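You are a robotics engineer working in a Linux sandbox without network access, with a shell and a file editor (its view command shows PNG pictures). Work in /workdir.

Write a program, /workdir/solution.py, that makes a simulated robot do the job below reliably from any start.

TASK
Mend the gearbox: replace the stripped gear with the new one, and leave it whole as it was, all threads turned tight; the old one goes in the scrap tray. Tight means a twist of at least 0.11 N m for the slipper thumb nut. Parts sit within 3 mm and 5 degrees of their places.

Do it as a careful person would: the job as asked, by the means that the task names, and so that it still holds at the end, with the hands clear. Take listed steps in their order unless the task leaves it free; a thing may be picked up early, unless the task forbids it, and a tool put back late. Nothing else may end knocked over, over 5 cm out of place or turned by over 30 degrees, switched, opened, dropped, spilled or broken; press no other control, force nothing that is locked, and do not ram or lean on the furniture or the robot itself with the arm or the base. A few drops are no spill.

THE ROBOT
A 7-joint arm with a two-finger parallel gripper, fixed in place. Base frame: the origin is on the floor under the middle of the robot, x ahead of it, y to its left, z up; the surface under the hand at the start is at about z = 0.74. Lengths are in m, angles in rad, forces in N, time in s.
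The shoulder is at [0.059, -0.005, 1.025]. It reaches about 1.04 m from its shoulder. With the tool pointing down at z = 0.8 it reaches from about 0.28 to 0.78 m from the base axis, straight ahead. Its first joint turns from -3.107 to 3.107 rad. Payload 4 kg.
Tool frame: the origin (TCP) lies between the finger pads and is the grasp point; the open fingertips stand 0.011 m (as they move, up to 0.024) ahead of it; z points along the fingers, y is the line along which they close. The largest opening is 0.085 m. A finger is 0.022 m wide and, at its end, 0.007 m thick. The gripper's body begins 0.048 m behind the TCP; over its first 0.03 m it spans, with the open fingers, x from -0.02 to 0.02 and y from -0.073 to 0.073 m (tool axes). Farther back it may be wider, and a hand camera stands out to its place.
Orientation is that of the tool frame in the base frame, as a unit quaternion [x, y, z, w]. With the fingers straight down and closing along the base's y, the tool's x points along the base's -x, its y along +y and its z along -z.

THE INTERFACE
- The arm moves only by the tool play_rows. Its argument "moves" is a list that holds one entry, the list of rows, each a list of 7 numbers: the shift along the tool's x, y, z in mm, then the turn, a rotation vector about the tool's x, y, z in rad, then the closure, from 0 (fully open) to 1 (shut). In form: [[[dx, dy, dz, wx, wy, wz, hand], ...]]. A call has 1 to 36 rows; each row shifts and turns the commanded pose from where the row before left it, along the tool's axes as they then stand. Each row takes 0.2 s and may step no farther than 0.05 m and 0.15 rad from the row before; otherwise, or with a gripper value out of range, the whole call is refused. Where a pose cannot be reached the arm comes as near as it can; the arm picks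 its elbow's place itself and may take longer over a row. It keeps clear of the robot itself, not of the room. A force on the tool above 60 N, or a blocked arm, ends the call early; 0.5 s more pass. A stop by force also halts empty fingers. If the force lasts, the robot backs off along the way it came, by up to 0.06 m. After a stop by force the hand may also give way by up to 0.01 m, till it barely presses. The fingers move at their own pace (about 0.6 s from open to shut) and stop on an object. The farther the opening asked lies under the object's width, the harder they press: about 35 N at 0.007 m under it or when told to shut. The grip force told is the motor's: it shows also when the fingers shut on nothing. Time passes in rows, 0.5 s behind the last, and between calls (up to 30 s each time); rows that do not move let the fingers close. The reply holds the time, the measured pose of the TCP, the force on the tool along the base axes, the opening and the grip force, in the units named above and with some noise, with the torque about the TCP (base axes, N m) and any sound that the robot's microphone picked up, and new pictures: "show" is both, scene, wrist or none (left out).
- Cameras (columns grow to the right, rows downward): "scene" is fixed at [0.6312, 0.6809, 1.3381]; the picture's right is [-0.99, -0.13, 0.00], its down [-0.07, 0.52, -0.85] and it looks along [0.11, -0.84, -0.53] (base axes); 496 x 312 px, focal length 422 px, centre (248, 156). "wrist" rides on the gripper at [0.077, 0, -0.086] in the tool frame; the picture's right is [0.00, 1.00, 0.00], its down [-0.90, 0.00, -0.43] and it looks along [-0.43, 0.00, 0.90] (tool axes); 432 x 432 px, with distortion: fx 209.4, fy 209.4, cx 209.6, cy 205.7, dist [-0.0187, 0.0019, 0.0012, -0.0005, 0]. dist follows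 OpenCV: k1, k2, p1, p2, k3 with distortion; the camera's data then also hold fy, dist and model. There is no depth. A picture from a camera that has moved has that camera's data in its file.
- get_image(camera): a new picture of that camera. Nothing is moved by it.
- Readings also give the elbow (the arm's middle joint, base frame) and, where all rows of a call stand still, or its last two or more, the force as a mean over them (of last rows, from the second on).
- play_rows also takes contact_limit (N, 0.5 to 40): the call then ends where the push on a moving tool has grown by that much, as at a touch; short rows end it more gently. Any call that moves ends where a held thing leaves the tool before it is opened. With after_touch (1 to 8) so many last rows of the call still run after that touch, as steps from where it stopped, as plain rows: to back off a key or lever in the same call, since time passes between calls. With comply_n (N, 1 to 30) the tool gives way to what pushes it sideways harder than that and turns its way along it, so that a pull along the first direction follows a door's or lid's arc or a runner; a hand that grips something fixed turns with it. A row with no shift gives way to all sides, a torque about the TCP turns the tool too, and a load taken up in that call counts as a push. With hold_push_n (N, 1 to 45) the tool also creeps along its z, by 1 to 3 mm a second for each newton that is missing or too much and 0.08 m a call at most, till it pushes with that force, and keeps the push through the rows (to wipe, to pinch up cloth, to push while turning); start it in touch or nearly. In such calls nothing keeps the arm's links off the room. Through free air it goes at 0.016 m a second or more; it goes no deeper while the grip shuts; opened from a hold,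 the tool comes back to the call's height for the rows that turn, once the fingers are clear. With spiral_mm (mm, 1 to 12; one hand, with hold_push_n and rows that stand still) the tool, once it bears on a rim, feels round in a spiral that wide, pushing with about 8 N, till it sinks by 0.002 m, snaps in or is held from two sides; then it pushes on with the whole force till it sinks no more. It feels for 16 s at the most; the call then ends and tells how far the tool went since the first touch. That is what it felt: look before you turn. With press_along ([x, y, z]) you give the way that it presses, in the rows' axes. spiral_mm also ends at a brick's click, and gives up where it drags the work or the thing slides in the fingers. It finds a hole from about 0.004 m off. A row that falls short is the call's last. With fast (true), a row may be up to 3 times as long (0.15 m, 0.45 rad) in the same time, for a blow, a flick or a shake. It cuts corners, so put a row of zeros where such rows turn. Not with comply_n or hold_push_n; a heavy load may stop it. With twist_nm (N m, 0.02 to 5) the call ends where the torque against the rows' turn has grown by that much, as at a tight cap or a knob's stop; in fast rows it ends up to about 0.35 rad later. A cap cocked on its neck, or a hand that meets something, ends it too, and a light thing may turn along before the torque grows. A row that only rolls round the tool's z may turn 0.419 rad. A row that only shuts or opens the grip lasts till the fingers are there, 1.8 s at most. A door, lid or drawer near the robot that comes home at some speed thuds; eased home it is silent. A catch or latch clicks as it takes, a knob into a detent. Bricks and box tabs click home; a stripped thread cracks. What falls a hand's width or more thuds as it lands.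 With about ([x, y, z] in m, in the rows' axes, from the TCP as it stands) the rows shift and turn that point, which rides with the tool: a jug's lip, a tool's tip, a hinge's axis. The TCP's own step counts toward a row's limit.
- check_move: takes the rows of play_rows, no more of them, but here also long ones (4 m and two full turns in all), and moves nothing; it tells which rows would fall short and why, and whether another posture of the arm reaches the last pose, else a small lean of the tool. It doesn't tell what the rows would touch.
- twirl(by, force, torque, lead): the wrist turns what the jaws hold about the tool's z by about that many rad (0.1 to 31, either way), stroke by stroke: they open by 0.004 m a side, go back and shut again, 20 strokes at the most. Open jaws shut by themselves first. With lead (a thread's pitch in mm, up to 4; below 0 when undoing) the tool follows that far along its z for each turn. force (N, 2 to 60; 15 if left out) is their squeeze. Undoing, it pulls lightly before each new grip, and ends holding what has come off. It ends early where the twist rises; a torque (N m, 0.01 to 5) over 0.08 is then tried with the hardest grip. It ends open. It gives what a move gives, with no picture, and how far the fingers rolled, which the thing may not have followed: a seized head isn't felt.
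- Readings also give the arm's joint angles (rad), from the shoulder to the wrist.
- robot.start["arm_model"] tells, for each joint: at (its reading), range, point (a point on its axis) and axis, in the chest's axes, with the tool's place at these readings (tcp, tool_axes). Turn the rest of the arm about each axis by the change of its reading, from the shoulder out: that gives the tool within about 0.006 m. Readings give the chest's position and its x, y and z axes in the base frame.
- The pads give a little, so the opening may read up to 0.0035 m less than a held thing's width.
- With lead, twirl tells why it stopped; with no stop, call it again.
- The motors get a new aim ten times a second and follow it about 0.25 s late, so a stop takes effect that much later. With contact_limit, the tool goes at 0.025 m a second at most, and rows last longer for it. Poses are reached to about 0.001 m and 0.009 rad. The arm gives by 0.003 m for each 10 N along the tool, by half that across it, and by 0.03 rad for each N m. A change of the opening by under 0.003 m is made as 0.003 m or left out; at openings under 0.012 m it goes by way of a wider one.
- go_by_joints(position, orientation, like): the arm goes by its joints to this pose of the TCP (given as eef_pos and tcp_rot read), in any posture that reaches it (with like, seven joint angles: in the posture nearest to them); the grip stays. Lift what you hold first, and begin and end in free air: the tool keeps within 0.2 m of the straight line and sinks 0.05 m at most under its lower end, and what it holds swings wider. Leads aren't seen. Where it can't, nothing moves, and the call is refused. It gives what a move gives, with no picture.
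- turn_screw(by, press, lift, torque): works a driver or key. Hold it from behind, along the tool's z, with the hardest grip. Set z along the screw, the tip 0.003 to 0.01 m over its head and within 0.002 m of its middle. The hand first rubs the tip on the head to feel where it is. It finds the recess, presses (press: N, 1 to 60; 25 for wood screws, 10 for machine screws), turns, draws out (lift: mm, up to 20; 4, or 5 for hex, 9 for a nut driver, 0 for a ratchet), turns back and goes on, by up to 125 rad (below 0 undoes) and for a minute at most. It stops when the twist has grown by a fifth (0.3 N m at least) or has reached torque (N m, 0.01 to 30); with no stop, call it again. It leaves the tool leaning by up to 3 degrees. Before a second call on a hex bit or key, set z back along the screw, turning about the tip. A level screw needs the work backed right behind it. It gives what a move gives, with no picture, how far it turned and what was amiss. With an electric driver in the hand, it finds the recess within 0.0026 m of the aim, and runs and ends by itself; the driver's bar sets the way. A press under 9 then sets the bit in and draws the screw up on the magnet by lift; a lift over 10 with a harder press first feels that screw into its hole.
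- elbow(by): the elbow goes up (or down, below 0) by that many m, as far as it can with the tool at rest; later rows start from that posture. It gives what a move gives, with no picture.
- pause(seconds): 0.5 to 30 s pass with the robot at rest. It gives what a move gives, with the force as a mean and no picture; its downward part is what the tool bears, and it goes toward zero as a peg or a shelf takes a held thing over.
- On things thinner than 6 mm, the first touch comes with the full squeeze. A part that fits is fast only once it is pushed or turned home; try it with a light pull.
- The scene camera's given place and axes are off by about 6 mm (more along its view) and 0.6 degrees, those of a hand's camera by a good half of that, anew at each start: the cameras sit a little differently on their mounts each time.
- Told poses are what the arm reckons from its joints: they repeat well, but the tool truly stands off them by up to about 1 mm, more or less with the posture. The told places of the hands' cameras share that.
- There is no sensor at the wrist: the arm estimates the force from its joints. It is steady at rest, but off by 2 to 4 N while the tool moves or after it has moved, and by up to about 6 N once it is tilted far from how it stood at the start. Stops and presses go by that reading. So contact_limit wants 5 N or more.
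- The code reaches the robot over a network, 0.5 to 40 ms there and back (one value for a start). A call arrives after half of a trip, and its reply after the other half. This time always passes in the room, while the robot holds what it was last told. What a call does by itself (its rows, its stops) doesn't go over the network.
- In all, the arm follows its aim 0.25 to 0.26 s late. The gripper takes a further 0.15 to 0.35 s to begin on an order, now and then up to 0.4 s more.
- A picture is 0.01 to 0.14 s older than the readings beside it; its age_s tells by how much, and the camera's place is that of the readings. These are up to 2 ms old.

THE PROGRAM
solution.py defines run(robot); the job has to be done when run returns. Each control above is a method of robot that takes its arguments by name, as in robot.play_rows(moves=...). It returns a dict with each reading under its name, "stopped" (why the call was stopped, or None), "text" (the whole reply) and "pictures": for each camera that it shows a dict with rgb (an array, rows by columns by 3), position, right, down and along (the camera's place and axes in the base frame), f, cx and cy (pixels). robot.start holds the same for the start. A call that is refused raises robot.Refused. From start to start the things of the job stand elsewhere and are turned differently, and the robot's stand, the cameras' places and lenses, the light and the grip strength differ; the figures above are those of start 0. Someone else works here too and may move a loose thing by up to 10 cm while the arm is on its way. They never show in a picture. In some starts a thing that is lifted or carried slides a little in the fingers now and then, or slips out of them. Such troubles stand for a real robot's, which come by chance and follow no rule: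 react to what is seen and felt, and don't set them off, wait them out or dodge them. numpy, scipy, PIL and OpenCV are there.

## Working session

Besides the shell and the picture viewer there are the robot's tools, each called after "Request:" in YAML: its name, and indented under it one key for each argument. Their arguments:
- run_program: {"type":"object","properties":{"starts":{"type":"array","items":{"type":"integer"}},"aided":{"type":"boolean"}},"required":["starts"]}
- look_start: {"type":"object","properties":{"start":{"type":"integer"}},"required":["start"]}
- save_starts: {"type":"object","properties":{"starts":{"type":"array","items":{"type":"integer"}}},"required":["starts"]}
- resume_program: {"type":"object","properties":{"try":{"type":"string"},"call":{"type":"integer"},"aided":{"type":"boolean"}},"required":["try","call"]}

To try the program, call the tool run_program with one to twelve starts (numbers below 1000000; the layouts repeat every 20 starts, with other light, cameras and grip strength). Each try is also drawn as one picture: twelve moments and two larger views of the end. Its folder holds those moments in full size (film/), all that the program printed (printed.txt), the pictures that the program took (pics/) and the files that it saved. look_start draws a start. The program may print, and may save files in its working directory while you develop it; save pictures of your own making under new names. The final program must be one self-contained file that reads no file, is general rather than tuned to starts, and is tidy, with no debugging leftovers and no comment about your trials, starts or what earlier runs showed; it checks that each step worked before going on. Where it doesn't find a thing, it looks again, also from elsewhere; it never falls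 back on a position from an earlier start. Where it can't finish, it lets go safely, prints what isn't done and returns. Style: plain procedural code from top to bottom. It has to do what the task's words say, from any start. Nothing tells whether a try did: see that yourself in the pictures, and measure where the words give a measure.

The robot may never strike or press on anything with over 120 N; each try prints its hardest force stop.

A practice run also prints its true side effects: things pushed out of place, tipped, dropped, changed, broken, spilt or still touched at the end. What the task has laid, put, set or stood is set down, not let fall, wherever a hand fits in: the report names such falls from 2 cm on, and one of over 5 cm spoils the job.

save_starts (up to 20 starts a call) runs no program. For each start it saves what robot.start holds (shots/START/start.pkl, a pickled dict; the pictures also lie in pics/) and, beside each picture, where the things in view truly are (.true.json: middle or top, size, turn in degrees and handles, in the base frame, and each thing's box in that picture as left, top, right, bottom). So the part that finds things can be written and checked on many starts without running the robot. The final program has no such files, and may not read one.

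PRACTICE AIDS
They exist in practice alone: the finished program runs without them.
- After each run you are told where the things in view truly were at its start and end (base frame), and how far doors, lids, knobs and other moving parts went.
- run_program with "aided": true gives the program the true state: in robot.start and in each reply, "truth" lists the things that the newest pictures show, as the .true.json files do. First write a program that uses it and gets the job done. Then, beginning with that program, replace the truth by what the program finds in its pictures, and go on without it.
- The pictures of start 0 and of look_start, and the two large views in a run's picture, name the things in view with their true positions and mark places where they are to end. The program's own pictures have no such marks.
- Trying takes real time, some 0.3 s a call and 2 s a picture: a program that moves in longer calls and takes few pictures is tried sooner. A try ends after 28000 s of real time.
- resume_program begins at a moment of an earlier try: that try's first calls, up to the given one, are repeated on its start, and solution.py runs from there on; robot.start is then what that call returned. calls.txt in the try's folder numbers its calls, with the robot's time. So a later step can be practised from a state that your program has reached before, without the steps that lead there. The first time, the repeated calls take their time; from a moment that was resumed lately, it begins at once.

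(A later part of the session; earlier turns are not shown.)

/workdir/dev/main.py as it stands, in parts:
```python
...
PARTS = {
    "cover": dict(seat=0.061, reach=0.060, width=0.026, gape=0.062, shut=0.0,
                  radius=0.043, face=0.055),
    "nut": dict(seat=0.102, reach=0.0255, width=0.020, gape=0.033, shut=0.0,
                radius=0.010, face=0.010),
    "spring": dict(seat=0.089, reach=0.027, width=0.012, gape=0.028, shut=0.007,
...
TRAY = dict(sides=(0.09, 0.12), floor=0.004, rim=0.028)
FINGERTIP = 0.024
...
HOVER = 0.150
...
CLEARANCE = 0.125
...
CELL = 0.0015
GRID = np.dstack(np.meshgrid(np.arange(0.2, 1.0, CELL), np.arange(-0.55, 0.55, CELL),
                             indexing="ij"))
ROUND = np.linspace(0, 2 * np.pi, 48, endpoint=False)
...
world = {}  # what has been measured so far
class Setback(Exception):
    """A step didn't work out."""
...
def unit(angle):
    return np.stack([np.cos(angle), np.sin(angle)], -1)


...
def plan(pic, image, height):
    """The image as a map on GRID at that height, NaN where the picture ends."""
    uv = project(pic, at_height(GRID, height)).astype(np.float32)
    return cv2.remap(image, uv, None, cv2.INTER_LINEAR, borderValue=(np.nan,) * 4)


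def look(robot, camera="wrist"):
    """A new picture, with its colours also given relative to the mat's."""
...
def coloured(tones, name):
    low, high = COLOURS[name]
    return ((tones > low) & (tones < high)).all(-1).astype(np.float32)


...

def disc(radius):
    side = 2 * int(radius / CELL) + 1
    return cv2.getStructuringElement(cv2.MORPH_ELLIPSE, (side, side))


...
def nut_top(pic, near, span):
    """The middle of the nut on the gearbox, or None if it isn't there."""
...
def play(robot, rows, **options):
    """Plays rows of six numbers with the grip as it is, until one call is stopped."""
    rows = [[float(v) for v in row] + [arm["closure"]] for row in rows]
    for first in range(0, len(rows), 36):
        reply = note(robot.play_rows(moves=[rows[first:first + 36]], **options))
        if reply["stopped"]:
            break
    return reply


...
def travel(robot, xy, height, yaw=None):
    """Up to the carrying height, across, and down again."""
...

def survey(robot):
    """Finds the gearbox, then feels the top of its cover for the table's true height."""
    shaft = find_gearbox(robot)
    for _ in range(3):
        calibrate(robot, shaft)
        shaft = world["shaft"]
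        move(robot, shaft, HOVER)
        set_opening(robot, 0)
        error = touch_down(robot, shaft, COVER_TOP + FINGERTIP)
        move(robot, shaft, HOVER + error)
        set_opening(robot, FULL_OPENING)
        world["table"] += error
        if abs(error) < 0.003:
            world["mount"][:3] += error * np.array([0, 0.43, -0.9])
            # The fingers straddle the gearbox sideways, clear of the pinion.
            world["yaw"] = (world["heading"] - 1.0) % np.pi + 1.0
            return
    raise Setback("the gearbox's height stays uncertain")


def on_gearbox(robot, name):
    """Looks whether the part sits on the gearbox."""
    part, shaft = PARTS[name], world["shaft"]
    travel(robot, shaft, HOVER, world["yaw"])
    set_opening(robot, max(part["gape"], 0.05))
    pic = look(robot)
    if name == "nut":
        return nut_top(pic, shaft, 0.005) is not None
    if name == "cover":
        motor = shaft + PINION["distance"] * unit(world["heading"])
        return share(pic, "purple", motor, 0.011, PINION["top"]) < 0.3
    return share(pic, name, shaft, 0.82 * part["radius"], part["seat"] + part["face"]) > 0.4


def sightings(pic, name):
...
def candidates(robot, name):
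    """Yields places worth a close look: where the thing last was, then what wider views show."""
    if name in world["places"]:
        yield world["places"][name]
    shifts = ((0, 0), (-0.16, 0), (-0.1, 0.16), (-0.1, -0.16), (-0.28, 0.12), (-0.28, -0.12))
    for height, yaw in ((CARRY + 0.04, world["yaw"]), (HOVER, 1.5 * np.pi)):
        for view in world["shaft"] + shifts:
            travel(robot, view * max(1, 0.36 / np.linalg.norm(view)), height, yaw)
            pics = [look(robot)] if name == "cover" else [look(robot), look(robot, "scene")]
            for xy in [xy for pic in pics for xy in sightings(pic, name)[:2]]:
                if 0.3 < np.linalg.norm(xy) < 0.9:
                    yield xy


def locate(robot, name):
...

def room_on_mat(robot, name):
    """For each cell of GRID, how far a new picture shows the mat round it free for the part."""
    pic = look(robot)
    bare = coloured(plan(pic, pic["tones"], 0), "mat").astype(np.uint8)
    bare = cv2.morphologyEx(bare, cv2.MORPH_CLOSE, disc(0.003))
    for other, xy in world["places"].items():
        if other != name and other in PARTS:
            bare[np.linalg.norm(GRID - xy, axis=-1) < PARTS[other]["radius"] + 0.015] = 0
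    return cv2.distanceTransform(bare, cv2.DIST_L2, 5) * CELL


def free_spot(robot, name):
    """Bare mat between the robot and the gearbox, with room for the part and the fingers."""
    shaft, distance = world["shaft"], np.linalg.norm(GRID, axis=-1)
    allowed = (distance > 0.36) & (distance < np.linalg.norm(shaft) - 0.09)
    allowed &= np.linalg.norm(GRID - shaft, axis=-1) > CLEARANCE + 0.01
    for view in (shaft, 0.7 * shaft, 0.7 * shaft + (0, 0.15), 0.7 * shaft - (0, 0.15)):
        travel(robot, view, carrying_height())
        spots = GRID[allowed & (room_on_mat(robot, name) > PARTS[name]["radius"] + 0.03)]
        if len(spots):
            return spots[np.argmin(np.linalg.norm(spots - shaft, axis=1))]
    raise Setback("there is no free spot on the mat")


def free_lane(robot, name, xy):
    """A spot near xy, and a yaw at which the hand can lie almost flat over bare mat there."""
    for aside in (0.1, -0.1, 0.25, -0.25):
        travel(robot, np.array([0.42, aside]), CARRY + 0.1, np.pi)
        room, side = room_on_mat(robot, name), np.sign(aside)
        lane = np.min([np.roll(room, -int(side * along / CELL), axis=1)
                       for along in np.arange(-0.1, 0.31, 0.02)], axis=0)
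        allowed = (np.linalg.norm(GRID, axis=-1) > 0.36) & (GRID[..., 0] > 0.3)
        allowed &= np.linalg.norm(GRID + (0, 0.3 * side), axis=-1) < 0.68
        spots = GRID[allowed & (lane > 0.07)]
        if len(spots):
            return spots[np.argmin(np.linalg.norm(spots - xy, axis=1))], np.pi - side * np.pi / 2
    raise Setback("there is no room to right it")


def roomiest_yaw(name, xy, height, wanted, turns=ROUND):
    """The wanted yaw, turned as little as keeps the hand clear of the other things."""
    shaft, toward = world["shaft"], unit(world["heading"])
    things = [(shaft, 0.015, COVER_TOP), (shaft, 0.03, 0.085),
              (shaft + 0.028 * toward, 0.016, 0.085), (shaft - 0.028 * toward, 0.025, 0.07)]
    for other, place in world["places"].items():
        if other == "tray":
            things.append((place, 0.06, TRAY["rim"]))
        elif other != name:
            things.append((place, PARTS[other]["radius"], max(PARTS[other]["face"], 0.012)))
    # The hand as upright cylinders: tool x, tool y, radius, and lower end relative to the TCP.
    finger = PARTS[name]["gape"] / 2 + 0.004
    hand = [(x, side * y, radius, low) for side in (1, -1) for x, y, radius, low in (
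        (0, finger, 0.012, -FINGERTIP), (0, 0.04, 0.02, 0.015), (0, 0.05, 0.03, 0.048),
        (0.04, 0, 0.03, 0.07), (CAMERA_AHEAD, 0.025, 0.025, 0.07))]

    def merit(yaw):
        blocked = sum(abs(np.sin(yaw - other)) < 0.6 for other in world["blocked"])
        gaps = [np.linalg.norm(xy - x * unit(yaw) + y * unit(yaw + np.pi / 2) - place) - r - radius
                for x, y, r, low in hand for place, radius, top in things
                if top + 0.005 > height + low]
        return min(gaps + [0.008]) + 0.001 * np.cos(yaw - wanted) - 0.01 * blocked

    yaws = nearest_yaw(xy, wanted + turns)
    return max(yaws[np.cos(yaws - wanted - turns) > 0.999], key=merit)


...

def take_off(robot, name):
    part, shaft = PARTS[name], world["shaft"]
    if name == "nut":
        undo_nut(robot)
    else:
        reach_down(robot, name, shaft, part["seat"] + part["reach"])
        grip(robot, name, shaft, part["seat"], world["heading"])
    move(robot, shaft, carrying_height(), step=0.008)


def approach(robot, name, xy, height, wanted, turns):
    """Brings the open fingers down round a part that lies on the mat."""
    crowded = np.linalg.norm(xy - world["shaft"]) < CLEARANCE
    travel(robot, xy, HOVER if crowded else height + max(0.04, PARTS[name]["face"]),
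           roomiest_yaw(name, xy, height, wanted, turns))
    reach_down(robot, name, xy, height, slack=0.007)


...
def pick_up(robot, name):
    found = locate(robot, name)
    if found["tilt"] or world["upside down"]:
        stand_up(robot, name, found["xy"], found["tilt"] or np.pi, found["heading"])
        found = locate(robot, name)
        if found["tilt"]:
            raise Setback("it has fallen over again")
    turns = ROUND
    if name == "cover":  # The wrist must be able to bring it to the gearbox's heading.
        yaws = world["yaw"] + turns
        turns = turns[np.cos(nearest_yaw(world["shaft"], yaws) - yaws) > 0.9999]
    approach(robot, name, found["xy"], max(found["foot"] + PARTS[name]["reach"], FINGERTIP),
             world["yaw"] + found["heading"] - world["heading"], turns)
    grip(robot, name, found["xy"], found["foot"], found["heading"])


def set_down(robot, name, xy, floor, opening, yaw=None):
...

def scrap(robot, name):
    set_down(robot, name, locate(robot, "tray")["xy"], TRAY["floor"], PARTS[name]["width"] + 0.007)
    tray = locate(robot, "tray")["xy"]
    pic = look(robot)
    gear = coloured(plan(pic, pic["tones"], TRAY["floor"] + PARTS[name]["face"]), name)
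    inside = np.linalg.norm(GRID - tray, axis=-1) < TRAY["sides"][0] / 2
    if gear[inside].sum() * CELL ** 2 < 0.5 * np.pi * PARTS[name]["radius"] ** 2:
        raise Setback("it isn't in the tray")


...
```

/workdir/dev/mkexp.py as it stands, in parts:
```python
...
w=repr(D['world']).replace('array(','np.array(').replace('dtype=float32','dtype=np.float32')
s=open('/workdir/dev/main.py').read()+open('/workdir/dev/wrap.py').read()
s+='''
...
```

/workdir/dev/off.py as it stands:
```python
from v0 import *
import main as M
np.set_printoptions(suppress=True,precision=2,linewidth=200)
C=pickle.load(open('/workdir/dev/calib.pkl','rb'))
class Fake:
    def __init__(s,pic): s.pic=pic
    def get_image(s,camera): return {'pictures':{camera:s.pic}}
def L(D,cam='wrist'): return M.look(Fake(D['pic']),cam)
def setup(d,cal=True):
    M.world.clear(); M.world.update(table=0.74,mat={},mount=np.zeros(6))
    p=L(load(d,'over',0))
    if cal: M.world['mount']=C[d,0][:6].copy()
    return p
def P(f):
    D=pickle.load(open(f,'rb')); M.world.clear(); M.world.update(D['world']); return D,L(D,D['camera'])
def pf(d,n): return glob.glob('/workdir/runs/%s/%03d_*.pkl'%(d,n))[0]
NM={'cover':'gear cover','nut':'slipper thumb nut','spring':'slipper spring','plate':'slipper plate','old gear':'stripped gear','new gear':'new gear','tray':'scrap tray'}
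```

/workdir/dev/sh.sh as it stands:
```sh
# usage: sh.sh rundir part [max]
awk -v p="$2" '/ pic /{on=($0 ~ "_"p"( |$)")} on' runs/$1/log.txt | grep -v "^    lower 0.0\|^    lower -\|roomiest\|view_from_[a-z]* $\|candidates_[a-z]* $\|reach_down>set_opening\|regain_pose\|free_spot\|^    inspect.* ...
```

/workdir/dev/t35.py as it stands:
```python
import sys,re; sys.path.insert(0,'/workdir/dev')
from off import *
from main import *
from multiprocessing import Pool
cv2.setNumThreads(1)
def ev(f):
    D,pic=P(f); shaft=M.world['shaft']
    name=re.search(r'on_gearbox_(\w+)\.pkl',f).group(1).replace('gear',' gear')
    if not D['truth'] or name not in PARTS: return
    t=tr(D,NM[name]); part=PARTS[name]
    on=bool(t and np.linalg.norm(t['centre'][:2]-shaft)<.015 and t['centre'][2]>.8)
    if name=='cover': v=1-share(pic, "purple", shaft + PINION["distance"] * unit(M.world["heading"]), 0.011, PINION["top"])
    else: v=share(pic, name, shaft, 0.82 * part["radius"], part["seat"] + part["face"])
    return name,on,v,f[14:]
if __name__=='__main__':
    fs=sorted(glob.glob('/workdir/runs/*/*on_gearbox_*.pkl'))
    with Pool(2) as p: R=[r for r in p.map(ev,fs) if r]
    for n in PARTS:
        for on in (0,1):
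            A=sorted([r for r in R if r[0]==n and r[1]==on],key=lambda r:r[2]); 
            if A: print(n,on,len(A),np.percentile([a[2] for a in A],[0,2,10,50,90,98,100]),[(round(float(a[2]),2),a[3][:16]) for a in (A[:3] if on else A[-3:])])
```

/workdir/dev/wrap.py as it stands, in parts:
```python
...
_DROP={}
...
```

```bash
cd /workdir; sed -n '/== old gear scrap/,$p' runs/027_start148/log.txt | grep -v "go_by\|roomiest\|lower -\|lower 0\|on_gearbox>\|candidates_oldgear $" | sed "s/play_rows//; s/ Tz [-0-9.]*//; s/{'contact_limit': .}//; s/ F \[[^]]*\]//" | cut -c1-250 | head -50
```

```text
== old gear scrap
#112 pic 018 wrist on_gearbox_oldgear ['plate [0.519, 0.106, 0.745] -90.0 0']
    on_gearbox True
#113  take_off>reach_down>set_opening  t 382.4 p [0.7404, 0.0497, 0.8902] o 0.0564 g 0.1 
#114  take_off>reach_down>lower>move  t 386.3 p [0.7401, 0.0498, 0.8332] o 0.0564 g 0.1 
#115  take_off>grip>set_opening  t 387.9 p [0.7401, 0.0497, 0.8334] o 0.0432 g 40.0 
   ahead 0.27 turn -180.0
   DROP [([-121.0, 0.0, 7.0], 0)]
   !! #118 check_hold it isn't in the fingers [0.7396, 0.0502, 0.9647] 0.0548 0.1 the held thing left the tool []
#123 pic 019 wrist on_gearbox_oldgear ['old gear [0.619, 0.05, 0.747] 126.0 0']
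    on_gearbox False
#130 pic 022 wrist inspect-view_from_oldgear 
    inspect old gear {'xy': [618.0, 49.7], 'foot': 0.0, 'tilt': 0.0, 'heading': -89.9}
#134  pick_up>approach>reach_down>set_opening  t 409.0 p [0.6185, 0.0495, 0.8894] o 0.0554 g 0.0 
#135  pick_up>approach>reach_down>lower>move  t 416.3 p [0.6179, 0.0494, 0.7645] o 0.0554 g 0.0 
#136  pick_up>grip>set_opening  t 421.9 p [0.6183, 0.0494, 0.7656] o 0.0452 g 39.5 
   ahead 0.31 turn -180.0
#140 pic 023 wrist locate-candidates_oldgear ['old gear [0.741, 0.051, 0.948] 124.0 0', 'tray [0.762, 0.079, 0.955] -90.0 0']
#145 pic 025 wrist locate-candidates_oldgear ['old gear [0.58, 0.051, 0.948] 124.0 0', 'tray [0.601, 0.079, 0.954] -90.0 1']
#150 pic 027 wrist inspect-view_from_oldgear ['old gear [0.703, 0.213, 0.908] 124.0 0', 'tray [0.724, 0.241, 0.914] -90.0 1']
    inspect tray None
#154 pic 028 wrist locate-candidates_oldgear ['old gear [0.64, 0.21, 0.948] 124.0 0', 'tray [0.661, 0.238, 0.954] -90.0 1']
   DROP [([46.0, 347.0, 7.0], 0)]
#158  scrap>locate>inspect>view_from>travel>move  t 452.2 p [0.7804, 0.42, 0.9264] o 0.0571 g 0.0 ['heard: thud']
   !! #158 check_hold it isn't in the fingers [0.7804, 0.42, 0.9264] 0.0571 0.0 the held thing left the tool ['heard: thud']
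#165 pic 030 wrist on_gearbox_oldgear ['old gear [0.786, 0.397, 0.747] 118.0 0', 'tray [0.798, 0.43, 0.754] -94.0 0']
    on_gearbox False
#169 pic 031 wrist inspect-view_from_oldgear 
    inspect old gear None
#198 pic 042 wrist inspect-view_from_oldgear 
    inspect old gear None
   !! #234 pick_up the old gear wasn't found [0.4596, -0.0699, 0.8902] 0.0561 0.1 None []
#240 pic 057 wrist on_gearbox_oldgear 
    on_gearbox False
#244 pic 058 wrist inspect-view_from_oldgear 
    inspect old gear None
#273 pic 069 wrist inspect-view_from_oldgear 
    inspect old gear None
   !! #309 pick_up the old gear wasn't found [0.4598, -0.071, 0.8903] 0.0561 0.1 None []
#315 pic 084 wrist on_gearbox_oldgear 
    on_gearbox False
#319 pic 085 wrist inspect-view_from_oldgear 
    inspect old gear None
#348 pic 096 wrist inspect-view_from_oldgear 
    inspect old gear None
   !! #384 pick_up the old gear wasn't found [0.4602, -0.0712, 0.8903] 0.0561 0.1 None []
#390 pic 111 wrist on_gearbox_oldgear 
    on_gearbox False
#394 pic 112 wrist inspect-view_from_oldgear 
    inspect old gear None
```

```bash
cd /workdir; for f in runs/0*/log.txt; do awk -v f=$f '/^== /{p=$0} /DROP/{d=NR} /!!.*stopped in row.*left the tool/{print f,p,$8,$9,$10,$11,$12,$13}' $f; done | sed 's/runs\///; s/\/log.txt//' | cut -c1-120; cd dev; sed -i "s/name=re.search(r'on_gearbox_(\\\\w+)/name=re.search(r'on_gearbox_(\\\\w*)/" t35.py; python3 t35.py
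```

```text
010_start18  e [0. 0. 0.] [0. 0.
014_start22 == plate park fingers [0.5892, -0.1005, 0.8918] 0.0 22.9
014_start25 == nut park fingers [0.5136, -0.0983, 0.7989] 0.0 32.1
014_start25 == plate park fingers [0.6392, -0.0503, 0.8852] 0.0 33.0
016_start29 == nut park fingers [0.63, 0.029, 0.8246] 0.0 31.2
016_start37 == nut park fingers [0.5773, 0.1221, 0.8904] 0.0 27.0
018_start52  fingers [0.5633, 0.0452, 0.8576] 0.0 26.2
021_start64  fingers [0.4845, 0.2222, 0.8899] 0.0 27.1
021_start65  fingers [0.3777, -0.1825, 0.9225] 0.0 33.3
021_start67  fingers [0.4243, -0.2038, 0.9223] 0.0 28.9
025_start81  fingers [0.5498, 0.0394, 0.7877] 0.0 28.4
025_start83  fingers [0.5866, 0.0054, 0.8916] 0.0 34.2
025_start97  fingers [0.4745, -0.0833, 0.84] 0.0 24.3
026_start120 == plate park fingers [0.5714, -0.087, 0.7894] 0.0 32.8
026_start120 == spring put_on fingers [0.6781, 0.0639, 0.8892] 0.0071 0.1
027_start142 == cover park fingers [0.4807, -0.0664, 0.8914] 0.0 28.0
cover 0 72 [0.36 0.39 0.41 0.46 0.5  0.52 0.53] [(0.52, '027_start140/065'), (0.52, '027_start142/025'), (0.53, '027_start142/012')]
cover 1 132 [0.78 0.83 0.9  0.96 1.   1.   1.  ] [(0.78, '021_start65/010_'), (0.8, '025_start83/010_'), (0.82, '021_start70/010_')]
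nut 0 68 [0.   0.   0.   0.   0.   0.2  0.21] [(0.2, '027_start159/014'), (0.2, '016_start29/014_'), (0.21, '016_start37/014_')]
nut 1 133 [1. 1. 1. 1. 1. 1. 1.] [(1.0, '011_start0/012_o'), (1.0, '011_start3/012_o'), (1.0, '011_start3/042_p')]
spring 0 68 [0. 0. 0. 0. 0. 0. 0.] [(0.0, '027_start154/035'), (0.0, '027_start159/021'), (0.0, '027_start159/045')]
spring 1 136 [0.54 0.58 0.67 0.78 0.82 0.84 0.86] [(0.54, '026_start123/036'), (0.56, '014_start30/035_'), (0.57, '027_start154/037')]
plate 0 60 [0. 0. 0. 0. 0. 0. 0.] [(0.0, '027_start152/063'), (0.0, '027_start154/032'), (0.0, '027_start159/042')]
plate 1 136 [0.87 0.87 0.89 0.9  0.9  0.91 0.92] [(0.87, '026_start130/016'), (0.87, '026_start123/016'), (0.87, '014_start32/033_')]
old gear 0 23 [0. 0. 0. 0. 0. 0. 0.] [(0.0, '027_start148/111'), (0.0, '027_start148/138'), (0.0, '027_start148/165')]
old gear 1 59 [0.92 0.92 0.93 0.94 0.94 0.94 0.95] [(0.92, '016_start29/023_'), (0.92, '014_start31/018_'), (0.92, '014_start22/019_')]
new gear 0 69 [0. 0. 0. 0. 0. 0. 0.] [(0.0, '027_start152/057'), (0.0, '027_start154/026'), (0.0, '027_start159/036')]
new gear 1 53 [0.54 0.83 0.88 0.9  0.92 0.95 0.96] [(0.54, '014_start29/030_'), (0.82, '027_start159/041'), (0.87, '014_start24/030_')]
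```

```bash
cd /workdir; for s in 146 144; do echo == $s; sed -n '/== old gear scrap/,$p' runs/027_start$s/log.txt | grep -v "go_by\|lower -\|lower 0\|on_gearbox>\|candidates_oldgear $\|on_gearbox False\|reach_down>set_op\|view_from_oldgear $" | sed "s/play_rows//; s/ Tz [-0-9.]*//; s/{'contact_limit': .}//; s/ F \[[^]]*\]//; s/pick_up>//; s/, 'tilt.*//" | cut -c1-150 | sed -n 7,42p; done; echo == 143;  sed -n '/== new gear put_on/,$p' runs/027_start143/log.txt | grep -v "go_by\|lower -\|lower 0\|on_gearbox>\|candidates_newgear $\|on_gearbox False\|reach_down>set_op\|view_from_newgear $" | sed "s/play_rows//; s/ Tz [-0-9.]*//; s/{'contact_limit': .}//; s/ F \[[^]]*\]//; s/pick_up>//; s/, 'tilt.*//" | cut -c1-150 | sed -n 1,42p
```

```text
== 146
#118 pic 019 wrist locate-candidates_oldgear ['old gear [0.59, 0.05, 0.947] -90.0 0']
   DROP [([-63.0, -76.0, 7.0], 10)]
   !! #122 check_hold it isn't in the fingers [0.5807, -0.0216, 0.9251] 0.0553 0.1 the held thing left the tool []
#129 pic 021 wrist on_gearbox_oldgear ['old gear [0.527, -0.026, 0.747] -132.0 10']
    inspect old gear {'xy': [527.9, -26.6], 'foot': 0.0
    roomiest_yaw 1436.7
#141  approach>reach_down>lower>move  t 405.9 p [0.528, -0.0265, 0.7656] o 0.0564 g 0.1 
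    lower 1.7
#142  grip>set_opening  t 407.7 p [0.5287, -0.0266, 0.7701] o 0.0 g 30.4 
#143  grip>release>set_opening  t 409.4 p [0.5287, -0.0272, 0.7701] o 0.056 g 0.0 
   !! #143 grip the fingers didn't get hold of it [0.5287, -0.0272, 0.7701] 0.056 0.0 None []
#148 pic 025 wrist on_gearbox_oldgear ['old gear [0.51, -0.025, 0.743] -133.0 0']
    inspect old gear {'xy': [511.5, -25.4], 'foot': 0.0
    roomiest_yaw 520.4
#161  approach>reach_down>lower>move  t 435.8 p [0.5113, -0.0251, 0.7658] o 0.056 g 0.0 
    lower 1.9
#162  grip>set_opening  t 437.4 p [0.5122, -0.0241, 0.7704] o 0.0 g 28.0 
#163  grip>release>set_opening  t 439.5 p [0.5123, -0.0242, 0.7702] o 0.056 g 0.1 
   !! #163 grip the fingers didn't get hold of it [0.5123, -0.0242, 0.7702] 0.056 0.1 None []
#168 pic 028 wrist on_gearbox_oldgear ['old gear [0.514, -0.03, 0.743] -138.0 0']
    inspect old gear {'xy': [515.8, -30.3], 'foot': 0.0
    roomiest_yaw 520.4
#177  approach>reach_down>lower>move  t 464.3 p [0.5164, -0.0306, 0.7672] o 0.056 g 0.2 
    lower 3.3
#178  grip>set_opening  t 466.0 p [0.5173, -0.0304, 0.7702] o 0.0 g 28.2 
#179  grip>release>set_opening  t 468.1 p [0.517, -0.0304, 0.7703] o 0.0564 g 0.1 
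   !! #179 grip the fingers didn't get hold of it [0.517, -0.0304, 0.7703] 0.0564 0.1 None []
#184 pic 030 wrist on_gearbox_oldgear ['old gear [0.515, -0.03, 0.743] -138.0 0']
    inspect old gear {'xy': [516.1, -30.1], 'foot': 0.0
    roomiest_yaw 520.4
#193  approach>reach_down>lower>move  t 492.8 p [0.5164, -0.0301, 0.7686] o 0.0564 g 0.0 
    lower 4.7
#194  grip>set_opening  t 494.5 p [0.5169, -0.0309, 0.7703] o 0.0 g 27.6 
#195  grip>release>set_opening  t 496.2 p [0.5168, -0.031, 0.7705] o 0.056 g 0.2 
   !! #195 grip the fingers didn't get hold of it [0.5168, -0.031, 0.7705] 0.056 0.2 None []
#200 pic 032 wrist on_gearbox_oldgear 
== 144
#145 pic 024 wrist locate-candidates_oldgear ['old gear [0.74, 0.0, 0.946] -90.0 2']
#150 pic 026 wrist inspect-view_from_oldgear ['old gear [0.731, -0.071, 0.906] -90.0 2']
   DROP [([-5.0, -86.0, 7.0], 169)]
#153  scrap>locate>inspect>view_from>travel>move  t 430.4 p [0.7316, -0.0997, 0.924] o 0.0551 g 0.0 ['heard: thud']
   !! #153 check_hold it isn't in the fingers [0.7316, -0.0997, 0.924] 0.0551 0.0 the held thing left the tool ['heard: thud']
#160 pic 027 wrist on_gearbox_oldgear ['old gear [0.735, -0.086, 0.747] -51.0 169']
    inspect old gear {'xy': [735.3, -86.5], 'foot': 0.0
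    roomiest_yaw 1566.3
#172  approach>reach_down>lower>move  t 457.4 p [0.7352, -0.0864, 0.7653] o 0.0559 g 0.1 
    lower 1.4
#173  grip>set_opening  t 459.1 p [0.7354, -0.0864, 0.7654] o 0.0429 g 38.5 
   ahead -0.09 turn -180.0
#177 pic 031 wrist locate-candidates_oldgear ['old gear [0.74, 0.0, 0.948] -51.0 169']
   DROP [([-43.0, -77.0, 9.0], 164)]
#182  scrap>locate>inspect>view_from>travel>move  t 473.1 p [0.7313, -0.0708, 0.9268] o 0.0548 g 0.1 ['heard: thud']
   !! #182 check_hold it isn't in the fingers [0.7313, -0.0708, 0.9268] 0.0548 0.1 the held thing left the tool ['heard: thud']
#189 pic 033 wrist on_gearbox_oldgear ['old gear [0.697, -0.077, 0.749] -102.0 164']
    inspect old gear {'xy': [697.4, -76.8], 'foot': 0.0
    roomiest_yaw 388.2
#202  approach>reach_down>lower>move  t 502.7 p [0.6977, -0.0765, 0.7657] o 0.0567 g 0.1 
    lower 1.8
#203  grip>set_opening  t 504.8 p [0.6991, -0.0819, 0.7703] o 0.0065 g 38.8 
#204  grip>release>set_opening  t 506.8 p [0.699, -0.0818, 0.7704] o 0.0567 g 0.1 
   !! #204 grip the fingers didn't get hold of it [0.699, -0.0818, 0.7704] 0.0567 0.1 None []
#211 pic 036 wrist on_gearbox_oldgear ['old gear [0.699, -0.083, 0.761] -160.0 90']
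    inspect old gear None
    inspect old gear None
    inspect old gear None
    inspect old gear None
    inspect old gear None
    inspect old gear None
    inspect old gear None
    inspect old gear None
    inspect old gear None
    inspect old gear None
    inspect old gear None
== 143
== new gear put_on
#143 pic 025 wrist on_gearbox_newgear 
    inspect new gear {'xy': [726.0, 105.7], 'foot': 18.0
    roomiest_yaw 1567.1
#159  approach>reach_down>lower>move  t 441.6 p [0.7268, 0.1066, 0.7803] o 0.0562 g 0.0 
#160  grip>set_opening  t 443.3 p [0.7266, 0.1065, 0.7805] o 0.0433 g 39.0 
   ahead -0.84 turn -180.0
   DROP [([-44.0, 157.0, 13.0], 28)]
#162  put_on>travel>move  t 447.2 p [0.7272, 0.1064, 0.8904] o 0.0551 g 0.1 ['heard: thud']
   !! #162 check_hold it isn't in the fingers [0.7272, 0.1064, 0.8904] 0.0551 0.1 the held thing left the tool ['heard: thud']
#169 pic 030 wrist on_gearbox_newgear ['new gear [0.697, 0.107, 0.753] -102.0 28']
    inspect new gear {'xy': [697.9, 108.2], 'foot': 0.0
    roomiest_yaw 1567.1
#182  approach>reach_down>lower>move  t 473.1 p [0.6987, 0.1082, 0.7823] o 0.0562 g 0.1 ['touch']
#183  approach>reach_down>lower>move  t 474.3 p [0.6995, 0.108, 0.7779] o 0.0574 g 2.2 ['touch']
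#184  approach>reach_down>lower>move  t 475.6 p [0.6995, 0.1081, 0.7778] o 0.0574 g 1.7 ['touch']
    lower 13.2
   !! #184 pick_up the fingers can't get round it [0.6995, 0.1081, 0.7778] 0.0574 1.7 stopped in row 4: the force on the tool changed by as much as wa
#189 pic 033 wrist on_gearbox_newgear 
    inspect new gear {'xy': [698.0, 108.2], 'foot': 0.0
    roomiest_yaw 2221.6
#198  approach>reach_down>lower>move  t 496.2 p [0.6977, 0.1086, 0.766] o 0.0566 g 0.1 
    lower 1.4
#199  grip>set_opening  t 497.8 p [0.6997, 0.1117, 0.7686] o 0.0422 g 38.5 
   ahead -1.77 turn -217.5
   DROP [([-38.0, 87.0, 7.0], 169)]
#204  put_on>travel>move  t 505.7 p [0.7139, 0.0529, 0.8903] o 0.0543 g 0.0 ['heard: thud']
   !! #204 check_hold it isn't in the fingers [0.7139, 0.0529, 0.8903] 0.0543 0.0 the held thing left the tool ['heard: thud']
#211 pic 035 wrist on_gearbox_newgear ['new gear [0.703, 0.037, 0.747] 124.0 169']
    inspect new gear None
    inspect new gear {'xy': [704.2, 38.1], 'foot': 0.0
    roomiest_yaw 5755.9
#230  approach>reach_down>lower>move  t 549.3 p [0.7039, 0.038, 0.7666] o 0.0559 g 0.1 
    lower 2.0
#231  grip>set_opening  t 551.2 p [0.7052, 0.0391, 0.7681] o 0.0065 g 38.9 
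#232  grip>release>set_opening  t 552.8 p [0.7054, 0.039, 0.7678] o 0.0562 g 0.1 
   !! #232 grip the fingers didn't get hold of it [0.7054, 0.039, 0.7678] 0.0562 0.1 None []
#238 pic 040 wrist on_gearbox_newgear ['new gear [0.702, 0.041, 0.762] 150.0 90']
    inspect new gear None
    inspect new gear None
   !! #308 pick_up the new gear wasn't found [0.5472, 0.2485, 0.8265] 0.0562 0.0 None []
#313 pic 067 wrist on_gearbox_newgear 
```

```bash
cd /workdir; python3 - <<'E'
s=open('dev/main.py').read()
def rep(a,b):
    global s
    assert s.count(a)==1,(s.count(a),a)
    s=s.replace(a,b)
rep('''    if name == "nut":
        return nut_top(pic, shaft, 0.005) is not None
    if name == "cover":
        motor''','''    if name == "cover":
        motor''')
rep('PINION["top"]) < 0.3\n','PINION["top"]) < 0.35\n')
rep('''part["seat"] + part["face"]) > 0.4

''','''part["seat"] + part["face"]) > 0.38

''')
rep('''    for other, xy in world["places"].items():
        if other != name and other in PARTS:
            bare[np.linalg.norm(GRID - xy, axis=-1) < PARTS[other]["radius"] + 0.015] = 0
''','''    if name in world["places"]:
        bare[within(world["places"][name], PARTS[name]["radius"] + 0.003)] = 1
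    for other, xy in world["places"].items():
        if other != name and other in PARTS:
            bare[within(xy, PARTS[other]["radius"] + 0.015)] = 0
''')
rep('''def disc(radius):''','''def within(xy, radius):
    """Which cells of GRID lie that near xy."""
    return np.linalg.norm(GRID - xy, axis=-1) < radius


def disc(radius):''')
rep('''    shaft, distance = world["shaft"], np.linalg.norm(GRID, axis=-1)
    allowed = (distance > 0.36) & (distance < np.linalg.norm(shaft) - 0.09)
    allowed &= np.linalg.norm(GRID - shaft, axis=-1) > CLEARANCE + 0.01
''','''    shaft = world["shaft"]
    allowed = within(0, np.linalg.norm(shaft) - 0.09) & ~within(0, 0.36)
    allowed &= ~within(shaft, CLEARANCE + 0.01)
''')
rep('''        allowed = (np.linalg.norm(GRID, axis=-1) > 0.36) & (GRID[..., 0] > 0.3)
        allowed &= np.linalg.norm(GRID + (0, 0.3 * side), axis=-1) < 0.68
''','''        allowed = within((0, -0.3 * side), 0.68) & ~within(0, 0.36) & (GRID[..., 0] > 0.3)
''')
rep('''def roomiest_yaw(name, xy, height, wanted, turns=ROUND):
    """The wanted yaw, turned as little as keeps the hand clear of the other things."""
''','''def roomiest_yaw(name, xy, height, wanted, turns=ROUND, room=None):
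    """The wanted yaw, turned as little as keeps the hand clear and the fingertips over bare mat."""
''')
rep('''        return min(gaps + [0.008]) + 0.001 * np.cos(yaw - wanted) - 0.01 * blocked
''','''        value = min(gaps + [0.008]) + 0.001 * np.cos(yaw - wanted) - 0.01 * blocked
        if room is not None:
            tips = np.array([xy + x * unit(yaw) + y * unit(yaw + np.pi / 2)
                             for x in (-0.01, 0, 0.01) for y in (finger, -finger)])
            value += 2 * np.minimum(map_coordinates(room, ((tips - GRID[0, 0]) / CELL).T, order=1),
                                    0.006).mean()
        return value
''')
rep('''    crowded = np.linalg.norm(xy - world["shaft"]) < CLEARANCE
    travel(robot, xy, HOVER if crowded else height + max(0.04, PARTS[name]["face"]),
           roomiest_yaw(name, xy, height, wanted, turns))
''','''    crowded = np.linalg.norm(xy - world["shaft"]) < CLEARANCE
    room = room_on_mat(robot, name) if height < FINGERTIP + 0.008 else None
    travel(robot, xy, HOVER if crowded else height + max(0.04, PARTS[name]["face"]),
           roomiest_yaw(name, xy, height, wanted, turns, room))
''')
rep('''max(found["foot"] + PARTS[name]["reach"], FINGERTIP),''','''found["foot"] + PARTS[name]["reach"],''')
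rep('''def scrap(robot, name):
    set_down(robot, name, locate(robot, "tray")["xy"], TRAY["floor"], PARTS[name]["width"] + 0.007)
    tray = locate(robot, "tray")["xy"]
    pic = look(robot)
    gear = coloured(plan(pic, pic["tones"], TRAY["floor"] + PARTS[name]["face"]), name)
    inside = np.linalg.norm(GRID - tray, axis=-1) < TRAY["sides"][0] / 2
    if gear[inside].sum() * CELL ** 2 < 0.5 * np.pi * PARTS[name]["radius"] ** 2:
        raise Setback("it isn't in the tray")
''','''def scrap(robot, name):
    set_down(robot, name, locate(robot, "tray")["xy"], TRAY["floor"], PARTS[name]["width"] + 0.007)
    if not in_tray(robot, name):
        raise Setback("it isn't in the tray")
''')
rep('''def room_on_mat(robot, name):''','''def in_tray(robot, name):
    """Looks whether the part lies in the tray."""
    inside = within(locate(robot, "tray")["xy"], TRAY["sides"][0] / 2)
    pic = look(robot)
    seen = coloured(plan(pic, pic["tones"], TRAY["floor"] + PARTS[name]["face"]), name)
    return seen[inside].sum() * CELL ** 2 > 0.5 * np.pi * PARTS[name]["radius"] ** 2


def room_on_mat(robot, name):''')
rep('''                take_off(robot, name)
            else:
''','''                take_off(robot, name)
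            elif step is scrap and in_tray(robot, name):
                return
            else:
''')
rep('''        survey(robot)
        while steps:''','''        survey(robot)
        locate(robot, "tray")
        while steps:''')
open('dev/main.py','w').write(s)
E
cat > dev/x7.py <<'E'
_DROP.update({'old gear':.04,'new gear':.04,'max':2,'seed':2})
E
cat dev/main.py dev/wrap.py dev/x7.py > solution.py; awk 'length>100' dev/main.py
```

```text
(no output)
```

```bash
cd /workdir; sed -i 's/within(locate(robot, "tray")\["xy"\], TRAY\["sides"\]\[0\] \/ 2)/within(locate(robot, "tray")["xy"], TRAY["sides"][1] \/ 2)/' dev/main.py; grep -n 'inside = within' dev/main.py; cat dev/main.py dev/wrap.py dev/x7.py > solution.py
```

```text
695:    inside = within(locate(robot, "tray")["xy"], TRAY["sides"][1] / 2)
```

Request:
run_program:
  starts: [140,142,143,144,146,147,148,149,150,153,154,155]
  aided: true

```text
start 140: the program ran to its end; ended at 945 s after 349 calls; force stops 0; side effects: none; picture: runs/028_start140/film.png
truly, at the start (base frame, m): new gear middle [0.725, 0.155, 0.761], turned -90.0 degrees; slipper plate middle [0.74, 0.0, 0.823], turned -90.0 degrees; slipper thumb nut middle [0.74, 0.0, 0.847], turned -90.0 degrees; gear cover middle [0.74, -0.008, 0.828], turned -90.0 degrees; stripped gear middle [0.74, 0.0, 0.815], turned -90.0 degrees; scrap tray top [0.73, -0.185, 0.744], turned -90.0 degrees
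truly, at the end (base frame, m): new gear middle [0.74, 0.0, 0.815], turned 93.0 degrees; slipper plate middle [0.74, 0.0, 0.823], turned -90.0 degrees; slipper thumb nut middle [0.74, 0.0, 0.847], turned 96.0 degrees; gear cover middle [0.74, -0.008, 0.828], turned -91.0 degrees; stripped gear middle [0.731, -0.186, 0.747], turned -90.0 degrees; scrap tray top [0.73, -0.185, 0.744], turned -90.0 degrees; scrap tray middle [0.73, -0.185, 0.754], turned -90.0 degrees
DROP 169 new gear put_on [ -6.  57. 150.] [([-10.0, 100.0, 3.0], 0)]
new gear: it isn't in the fingers
DROP 194 new gear put_on [ -8.  82. 150.] [([-8.0, 99.0, 3.0], 0)]
new gear: it isn't in the fingers
The gearbox is mended.

start 142: the program ran to its end; ended at 913 s after 342 calls; force stops 0; side effects: none; picture: runs/028_start142/film.png
truly, at the start (base frame, m): new gear middle [0.575, 0.055, 0.761], turned -90.0 degrees; slipper plate middle [0.59, -0.1, 0.823], turned -90.0 degrees; slipper thumb nut middle [0.59, -0.1, 0.847], turned -90.0 degrees; gear cover middle [0.59, -0.108, 0.828], turned -90.0 degrees; stripped gear middle [0.59, -0.1, 0.815], turned -90.0 degrees; scrap tray top [0.58, -0.285, 0.744], turned -90.0 degrees
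truly, at the end (base frame, m): new gear middle [0.59, -0.1, 0.815], turned -81.0 degrees; slipper plate middle [0.59, -0.1, 0.823], turned -90.0 degrees; slipper spring middle [0.59, -0.101, 0.835], turned -90.0 degrees; slipper thumb nut middle [0.59, -0.1, 0.847], turned 93.0 degrees; gear cover middle [0.59, -0.108, 0.828], turned -90.0 degrees; stripped gear middle [0.581, -0.287, 0.747], turned -90.0 degrees; scrap tray top [0.58, -0.285, 0.744], turned -90.0 degrees; scrap tray middle [0.58, -0.285, 0.754], turned -90.0 degrees; leaflet middle [0.837, -0.196, 0.873], turned -97.0 degrees
plate: it isn't in the fingers
cover: it isn't in the fingers
The gearbox is mended.

start 143: the program ran to its end; ended at 929 s after 352 calls; force stops 0; side effects: none; picture: runs/028_start143/film.png
truly, at the start (base frame, m): new gear middle [0.725, 0.105, 0.761], turned -90.0 degrees; slipper plate middle [0.74, -0.05, 0.823], turned -90.0 degrees; slipper thumb nut middle [0.74, -0.05, 0.847], turned -90.0 degrees; gear cover middle [0.74, -0.058, 0.828], turned -90.0 degrees; stripped gear middle [0.74, -0.05, 0.815], turned -90.0 degrees; scrap tray top [0.73, -0.235, 0.744], turned -90.0 degrees
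truly, at the end (base frame, m): new gear middle [0.74, -0.051, 0.815], turned 55.0 degrees; slipper plate middle [0.74, -0.05, 0.823], turned -91.0 degrees; slipper thumb nut middle [0.74, -0.05, 0.847], turned 98.0 degrees; gear cover middle [0.74, -0.058, 0.828], turned -89.0 degrees; stripped gear middle [0.731, -0.236, 0.747], turned -71.0 degrees; scrap tray top [0.73, -0.236, 0.744], turned -90.0 degrees; scrap tray middle [0.73, -0.236, 0.754], turned -90.0 degrees
DROP 132 old gear scrap [ -7. -90. 186.] [([-26.0, -102.0, 3.0], 0)]
old gear: it isn't in the fingers
DROP 204 new gear put_on [ -0.   0. 150.] [([15.0, 139.0, 9.0], 180)]
new gear: it isn't in the fingers
The gearbox is mended.

start 144: the program ran to its end; ended at 1031 s after 403 calls; force stops 0; side effects: none; picture: runs/028_start144/film.png
truly, at the start (base frame, m): new gear middle [0.725, 0.155, 0.761], turned -90.0 degrees; slipper plate middle [0.74, 0.0, 0.823], turned -90.0 degrees; slipper thumb nut middle [0.74, 0.0, 0.847], turned -90.0 degrees; gear cover middle [0.74, -0.008, 0.828], turned -90.0 degrees; stripped gear middle [0.74, 0.0, 0.815], turned -90.0 degrees; scrap tray top [0.73, -0.185, 0.744], turned -90.0 degrees
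truly, at the end (base frame, m): new gear middle [0.74, -0.001, 0.815], turned 34.0 degrees; slipper plate middle [0.74, -0.001, 0.823], turned -90.0 degrees; slipper thumb nut middle [0.74, 0.0, 0.847], turned 97.0 degrees; gear cover middle [0.74, -0.008, 0.828], turned -90.0 degrees; stripped gear middle [0.73, -0.184, 0.747], turned -95.0 degrees; scrap tray top [0.73, -0.185, 0.744], turned -90.0 degrees; scrap tray middle [0.73, -0.185, 0.754], turned -90.0 degrees
DROP 132 old gear scrap [  -9. -107.  184.] [([-10.0, -79.0, 8.0], 14)]
old gear: it isn't in the fingers
DROP 200 new gear put_on [  0.   1. 150.] [([-4.0, 117.0, 8.0], 13)]
new gear: it isn't in the fingers
new gear: it doesn't go down to its seat
spring: the fingers didn't get hold of it
The gearbox is mended.

start 146: the program ran to its end; ended at 902 s after 355 calls; force stops 0; side effects: none; picture: runs/028_start146/film.png
truly, at the start (base frame, m): new gear middle [0.575, 0.205, 0.761], turned -90.0 degrees; slipper plate middle [0.59, 0.05, 0.823], turned -90.0 degrees; slipper thumb nut middle [0.59, 0.05, 0.847], turned -90.0 degrees; gear cover middle [0.59, 0.042, 0.828], turned -90.0 degrees; stripped gear middle [0.59, 0.05, 0.815], turned -90.0 degrees; scrap tray top [0.58, -0.135, 0.744], turned -90.0 degrees; scrap tray middle [0.58, -0.135, 0.754], turned -90.0 degrees
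truly, at the end (base frame, m): new gear middle [0.59, 0.05, 0.815], turned -90.0 degrees; slipper plate middle [0.59, 0.05, 0.823], turned -90.0 degrees; slipper spring middle [0.59, 0.051, 0.835], turned -90.0 degrees; slipper thumb nut middle [0.59, 0.05, 0.847], turned 100.0 degrees; gear cover middle [0.59, 0.042, 0.828], turned -90.0 degrees; stripped gear middle [0.582, -0.136, 0.747], turned -79.0 degrees; scrap tray top [0.58, -0.135, 0.744], turned -90.0 degrees; scrap tray middle [0.58, -0.135, 0.754], turned -90.0 degrees
DROP 132 old gear scrap [ -10. -110.  185.] [([-3.0, -101.0, 3.0], 0)]
old gear: it isn't in the fingers
DROP 162 old gear scrap [  -2. -100.   98.] [([-2.0, -98.0, 3.0], 0)]
old gear: it isn't in the fingers
The gearbox is mended.

start 147: the program ran to its end; ended at 868 s after 325 calls; force stops 0; side effects: none; picture: runs/028_start147/film.png
truly, at the start (base frame, m): new gear middle [0.675, 0.155, 0.761], turned -90.0 degrees; slipper plate middle [0.69, 0.0, 0.823], turned -90.0 degrees; slipper thumb nut middle [0.69, 0.0, 0.847], turned -90.0 degrees; gear cover middle [0.69, -0.008, 0.828], turned -90.0 degrees; stripped gear middle [0.69, 0.0, 0.815], turned -90.0 degrees; scrap tray top [0.68, -0.185, 0.744], turned -90.0 degrees; scrap tray middle [0.68, -0.185, 0.754], turned -90.0 degrees
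truly, at the end (base frame, m): new gear middle [0.69, 0.0, 0.815], turned -91.0 degrees; slipper plate middle [0.69, 0.0, 0.823], turned -91.0 degrees; slipper spring middle [0.691, 0.0, 0.835], turned -90.0 degrees; slipper thumb nut middle [0.69, 0.0, 0.847], turned 96.0 degrees; gear cover middle [0.69, -0.008, 0.828], turned -91.0 degrees; stripped gear middle [0.683, -0.185, 0.747], turned 55.0 degrees; scrap tray top [0.68, -0.185, 0.744], turned -90.0 degrees; scrap tray middle [0.68, -0.185, 0.754], turned -90.0 degrees; leaflet middle [0.866, 0.111, 0.873], turned -86.0 degrees
DROP 132 old gear scrap [ -10. -109.  185.] [([-5.0, -78.0, 9.0], 165)]
old gear: it isn't in the fingers
The gearbox is mended.

start 148: the program ran to its end; ended at 835 s after 283 calls; force stops 0; side effects: none; picture: runs/028_start148/film.png
truly, at the start (base frame, m): new gear middle [0.725, 0.205, 0.761], turned -90.0 degrees; slipper plate middle [0.74, 0.05, 0.823], turned -90.0 degrees; slipper thumb nut middle [0.74, 0.05, 0.847], turned -90.0 degrees; gear cover middle [0.74, 0.042, 0.828], turned -90.0 degrees; stripped gear middle [0.74, 0.05, 0.815], turned -90.0 degrees; scrap tray top [0.635, 0.083, 0.744], turned -84.0 degrees; scrap tray middle [0.635, 0.083, 0.754], turned -84.0 degrees
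truly, at the end (base frame, m): new gear middle [0.74, 0.049, 0.815], turned -90.0 degrees; slipper plate middle [0.74, 0.049, 0.823], turned -90.0 degrees; slipper thumb nut middle [0.74, 0.05, 0.847], turned 96.0 degrees; gear cover middle [0.74, 0.042, 0.828], turned -89.0 degrees; stripped gear middle [0.637, 0.083, 0.747], turned -90.0 degrees; scrap tray top [0.635, 0.083, 0.744], turned -84.0 degrees; scrap tray middle [0.635, 0.083, 0.754], turned -84.0 degrees
The gearbox is mended.

start 149: the program ran to its end; ended at 822 s after 291 calls; force stops 0; side effects: gb spur worn was dropped, not set down; picture: runs/028_start149/film.png
truly, at the start (base frame, m): new gear middle [0.725, 0.105, 0.761], turned -90.0 degrees; slipper plate middle [0.74, -0.05, 0.823], turned -90.0 degrees; slipper thumb nut middle [0.74, -0.05, 0.847], turned -90.0 degrees; gear cover middle [0.74, -0.058, 0.828], turned -90.0 degrees; stripped gear middle [0.74, -0.05, 0.815], turned -90.0 degrees; scrap tray top [0.73, -0.235, 0.744], turned -90.0 degrees; scrap tray middle [0.73, -0.235, 0.754], turned -90.0 degrees
truly, at the end (base frame, m): new gear middle [0.74, -0.05, 0.815], turned -90.0 degrees; slipper plate middle [0.74, -0.05, 0.823], turned -90.0 degrees; slipper thumb nut middle [0.74, -0.05, 0.847], turned 97.0 degrees; gear cover middle [0.74, -0.058, 0.828], turned -91.0 degrees; stripped gear middle [0.73, -0.22, 0.747], turned -90.0 degrees; scrap tray top [0.73, -0.235, 0.744], turned -90.0 degrees; scrap tray middle [0.73, -0.235, 0.754], turned -90.0 degrees
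DROP 136 old gear scrap [  -9. -187.  150.] [([-10.0, -170.0, 7.0], 0)]
old gear: it isn't in the fingers
The gearbox is mended.

start 150: the program ran to its end; ended at 928 s after 360 calls; force stops 0; side effects: gb spur worn was dropped, not set down; picture: runs/028_start150/film.png
truly, at the start (base frame, m): new gear middle [0.575, 0.155, 0.761], turned -90.0 degrees; slipper plate middle [0.59, 0.0, 0.823], turned -90.0 degrees; slipper thumb nut middle [0.59, 0.0, 0.847], turned -90.0 degrees; gear cover middle [0.59, -0.008, 0.828], turned -90.0 degrees; stripped gear middle [0.59, 0.0, 0.815], turned -90.0 degrees; scrap tray top [0.58, -0.185, 0.744], turned -90.0 degrees; scrap tray middle [0.58, -0.185, 0.754], turned -90.0 degrees; leaflet middle [0.797, -0.091, 0.873], turned -75.0 degrees
truly, at the end (base frame, m): new gear middle [0.59, 0.0, 0.815], turned 79.0 degrees; slipper plate middle [0.59, 0.0, 0.823], turned -90.0 degrees; slipper thumb nut middle [0.59, 0.0, 0.847], turned 38.0 degrees; gear cover middle [0.59, -0.008, 0.828], turned -91.0 degrees; stripped gear middle [0.582, -0.155, 0.747], turned -68.0 degrees; scrap tray top [0.58, -0.185, 0.744], turned -90.0 degrees; scrap tray middle [0.58, -0.185, 0.754], turned -90.0 degrees; leaflet middle [0.797, -0.091, 0.873], turned -75.0 degrees
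DROP 136 old gear scrap [  -8. -186.  150.] [([-8.0, -155.0, 7.0], 0)]
old gear: it isn't in the fingers
DROP 173 new gear put_on [ -5.  40. 150.] [([-12.0, 81.0, 8.0], 13)]
new gear: it isn't in the fingers
new gear: it doesn't go down to its seat
The gearbox is mended.

start 153: the program ran to its end; ended at 918 s after 330 calls; force stops 0; side effects: none; picture: runs/028_start153/film.png
truly, at the start (base frame, m): new gear middle [0.575, 0.205, 0.761], turned -90.0 degrees; slipper plate middle [0.59, 0.05, 0.823], turned -90.0 degrees; slipper thumb nut middle [0.59, 0.05, 0.847], turned -90.0 degrees; gear cover middle [0.59, 0.042, 0.828], turned -90.0 degrees; stripped gear middle [0.59, 0.05, 0.815], turned -90.0 degrees; scrap tray top [0.58, -0.135, 0.744], turned -90.0 degrees
truly, at the end (base frame, m): new gear middle [0.59, 0.05, 0.815], turned -90.0 degrees; slipper plate middle [0.59, 0.049, 0.823], turned -90.0 degrees; slipper spring middle [0.591, 0.05, 0.835], turned -90.0 degrees; slipper thumb nut middle [0.59, 0.05, 0.847], turned 149.0 degrees; gear cover middle [0.59, 0.042, 0.828], turned -90.0 degrees; stripped gear middle [0.582, -0.136, 0.747], turned -90.0 degrees; scrap tray top [0.58, -0.135, 0.744], turned -90.0 degrees; scrap tray middle [0.58, -0.135, 0.754], turned -90.0 degrees; leaflet middle [0.789, -0.069, 0.873], turned -97.0 degrees
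nut: the fingers didn't get hold of it
The gearbox is mended.

start 154: the program ran to its end; ended at 861 s after 305 calls; force stops 0; side effects: none; picture: runs/028_start154/film.png
truly, at the start (base frame, m): new gear middle [0.675, 0.205, 0.761], turned -90.0 degrees; slipper plate middle [0.69, 0.05, 0.823], turned -90.0 degrees; slipper thumb nut middle [0.69, 0.05, 0.847], turned -90.0 degrees; gear cover middle [0.69, 0.042, 0.828], turned -90.0 degrees; stripped gear middle [0.69, 0.05, 0.815], turned -90.0 degrees; scrap tray top [0.776, 0.179, 0.744], turned 100.0 degrees
truly, at the end (base frame, m): new gear middle [0.69, 0.05, 0.815], turned -135.0 degrees; slipper plate middle [0.69, 0.05, 0.823], turned -90.0 degrees; slipper spring middle [0.69, 0.048, 0.835], turned -90.0 degrees; slipper thumb nut middle [0.69, 0.05, 0.847], turned 98.0 degrees; gear cover middle [0.69, 0.042, 0.828], turned -90.0 degrees; stripped gear middle [0.777, 0.179, 0.747], turned -91.0 degrees; scrap tray top [0.776, 0.179, 0.744], turned 100.0 degrees; scrap tray middle [0.776, 0.179, 0.754], turned 100.0 degrees
DROP 127 old gear scrap [  0.  -1. 185.] [([0.0, -0.0, 75.0], 0)]
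old gear: it isn't in the fingers
DROP 177 new gear put_on [  0.  -0. 150.] [([0.0, -0.0, 75.0], 0)]
new gear: it isn't in the fingers
The gearbox is mended.

start 155: the program ran to its end; ended at 846 s after 311 calls; force stops 0; side effects: none; picture: runs/028_start155/film.png
truly, at the start (base frame, m): new gear middle [0.675, 0.205, 0.761], turned -90.0 degrees; slipper plate middle [0.69, 0.05, 0.823], turned -90.0 degrees; slipper thumb nut middle [0.69, 0.05, 0.847], turned -90.0 degrees; gear cover middle [0.69, 0.042, 0.828], turned -90.0 degrees; stripped gear middle [0.69, 0.05, 0.815], turned -90.0 degrees; scrap tray top [0.68, -0.135, 0.744], turned -90.0 degrees
truly, at the end (base frame, m): new gear middle [0.69, 0.05, 0.815], turned -91.0 degrees; slipper plate middle [0.69, 0.049, 0.823], turned -90.0 degrees; slipper spring middle [0.691, 0.049, 0.835], turned -90.0 degrees; slipper thumb nut middle [0.69, 0.05, 0.847], turned 81.0 degrees; gear cover middle [0.69, 0.042, 0.828], turned -91.0 degrees; stripped gear middle [0.678, -0.136, 0.747], turned -90.0 degrees; scrap tray top [0.68, -0.135, 0.744], turned -90.0 degrees; scrap tray middle [0.68, -0.135, 0.754], turned -90.0 degrees
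DROP 137 old gear scrap [ -10. -187.   46.] [([-12.0, -185.0, 7.0], 0)]
old gear: it isn't in the fingers
DROP 173 new gear put_on [-15. 155.  95.] [([-15.0, 156.0, 21.0], 0)]
new gear: it isn't in the fingers
The gearbox is mended.
```

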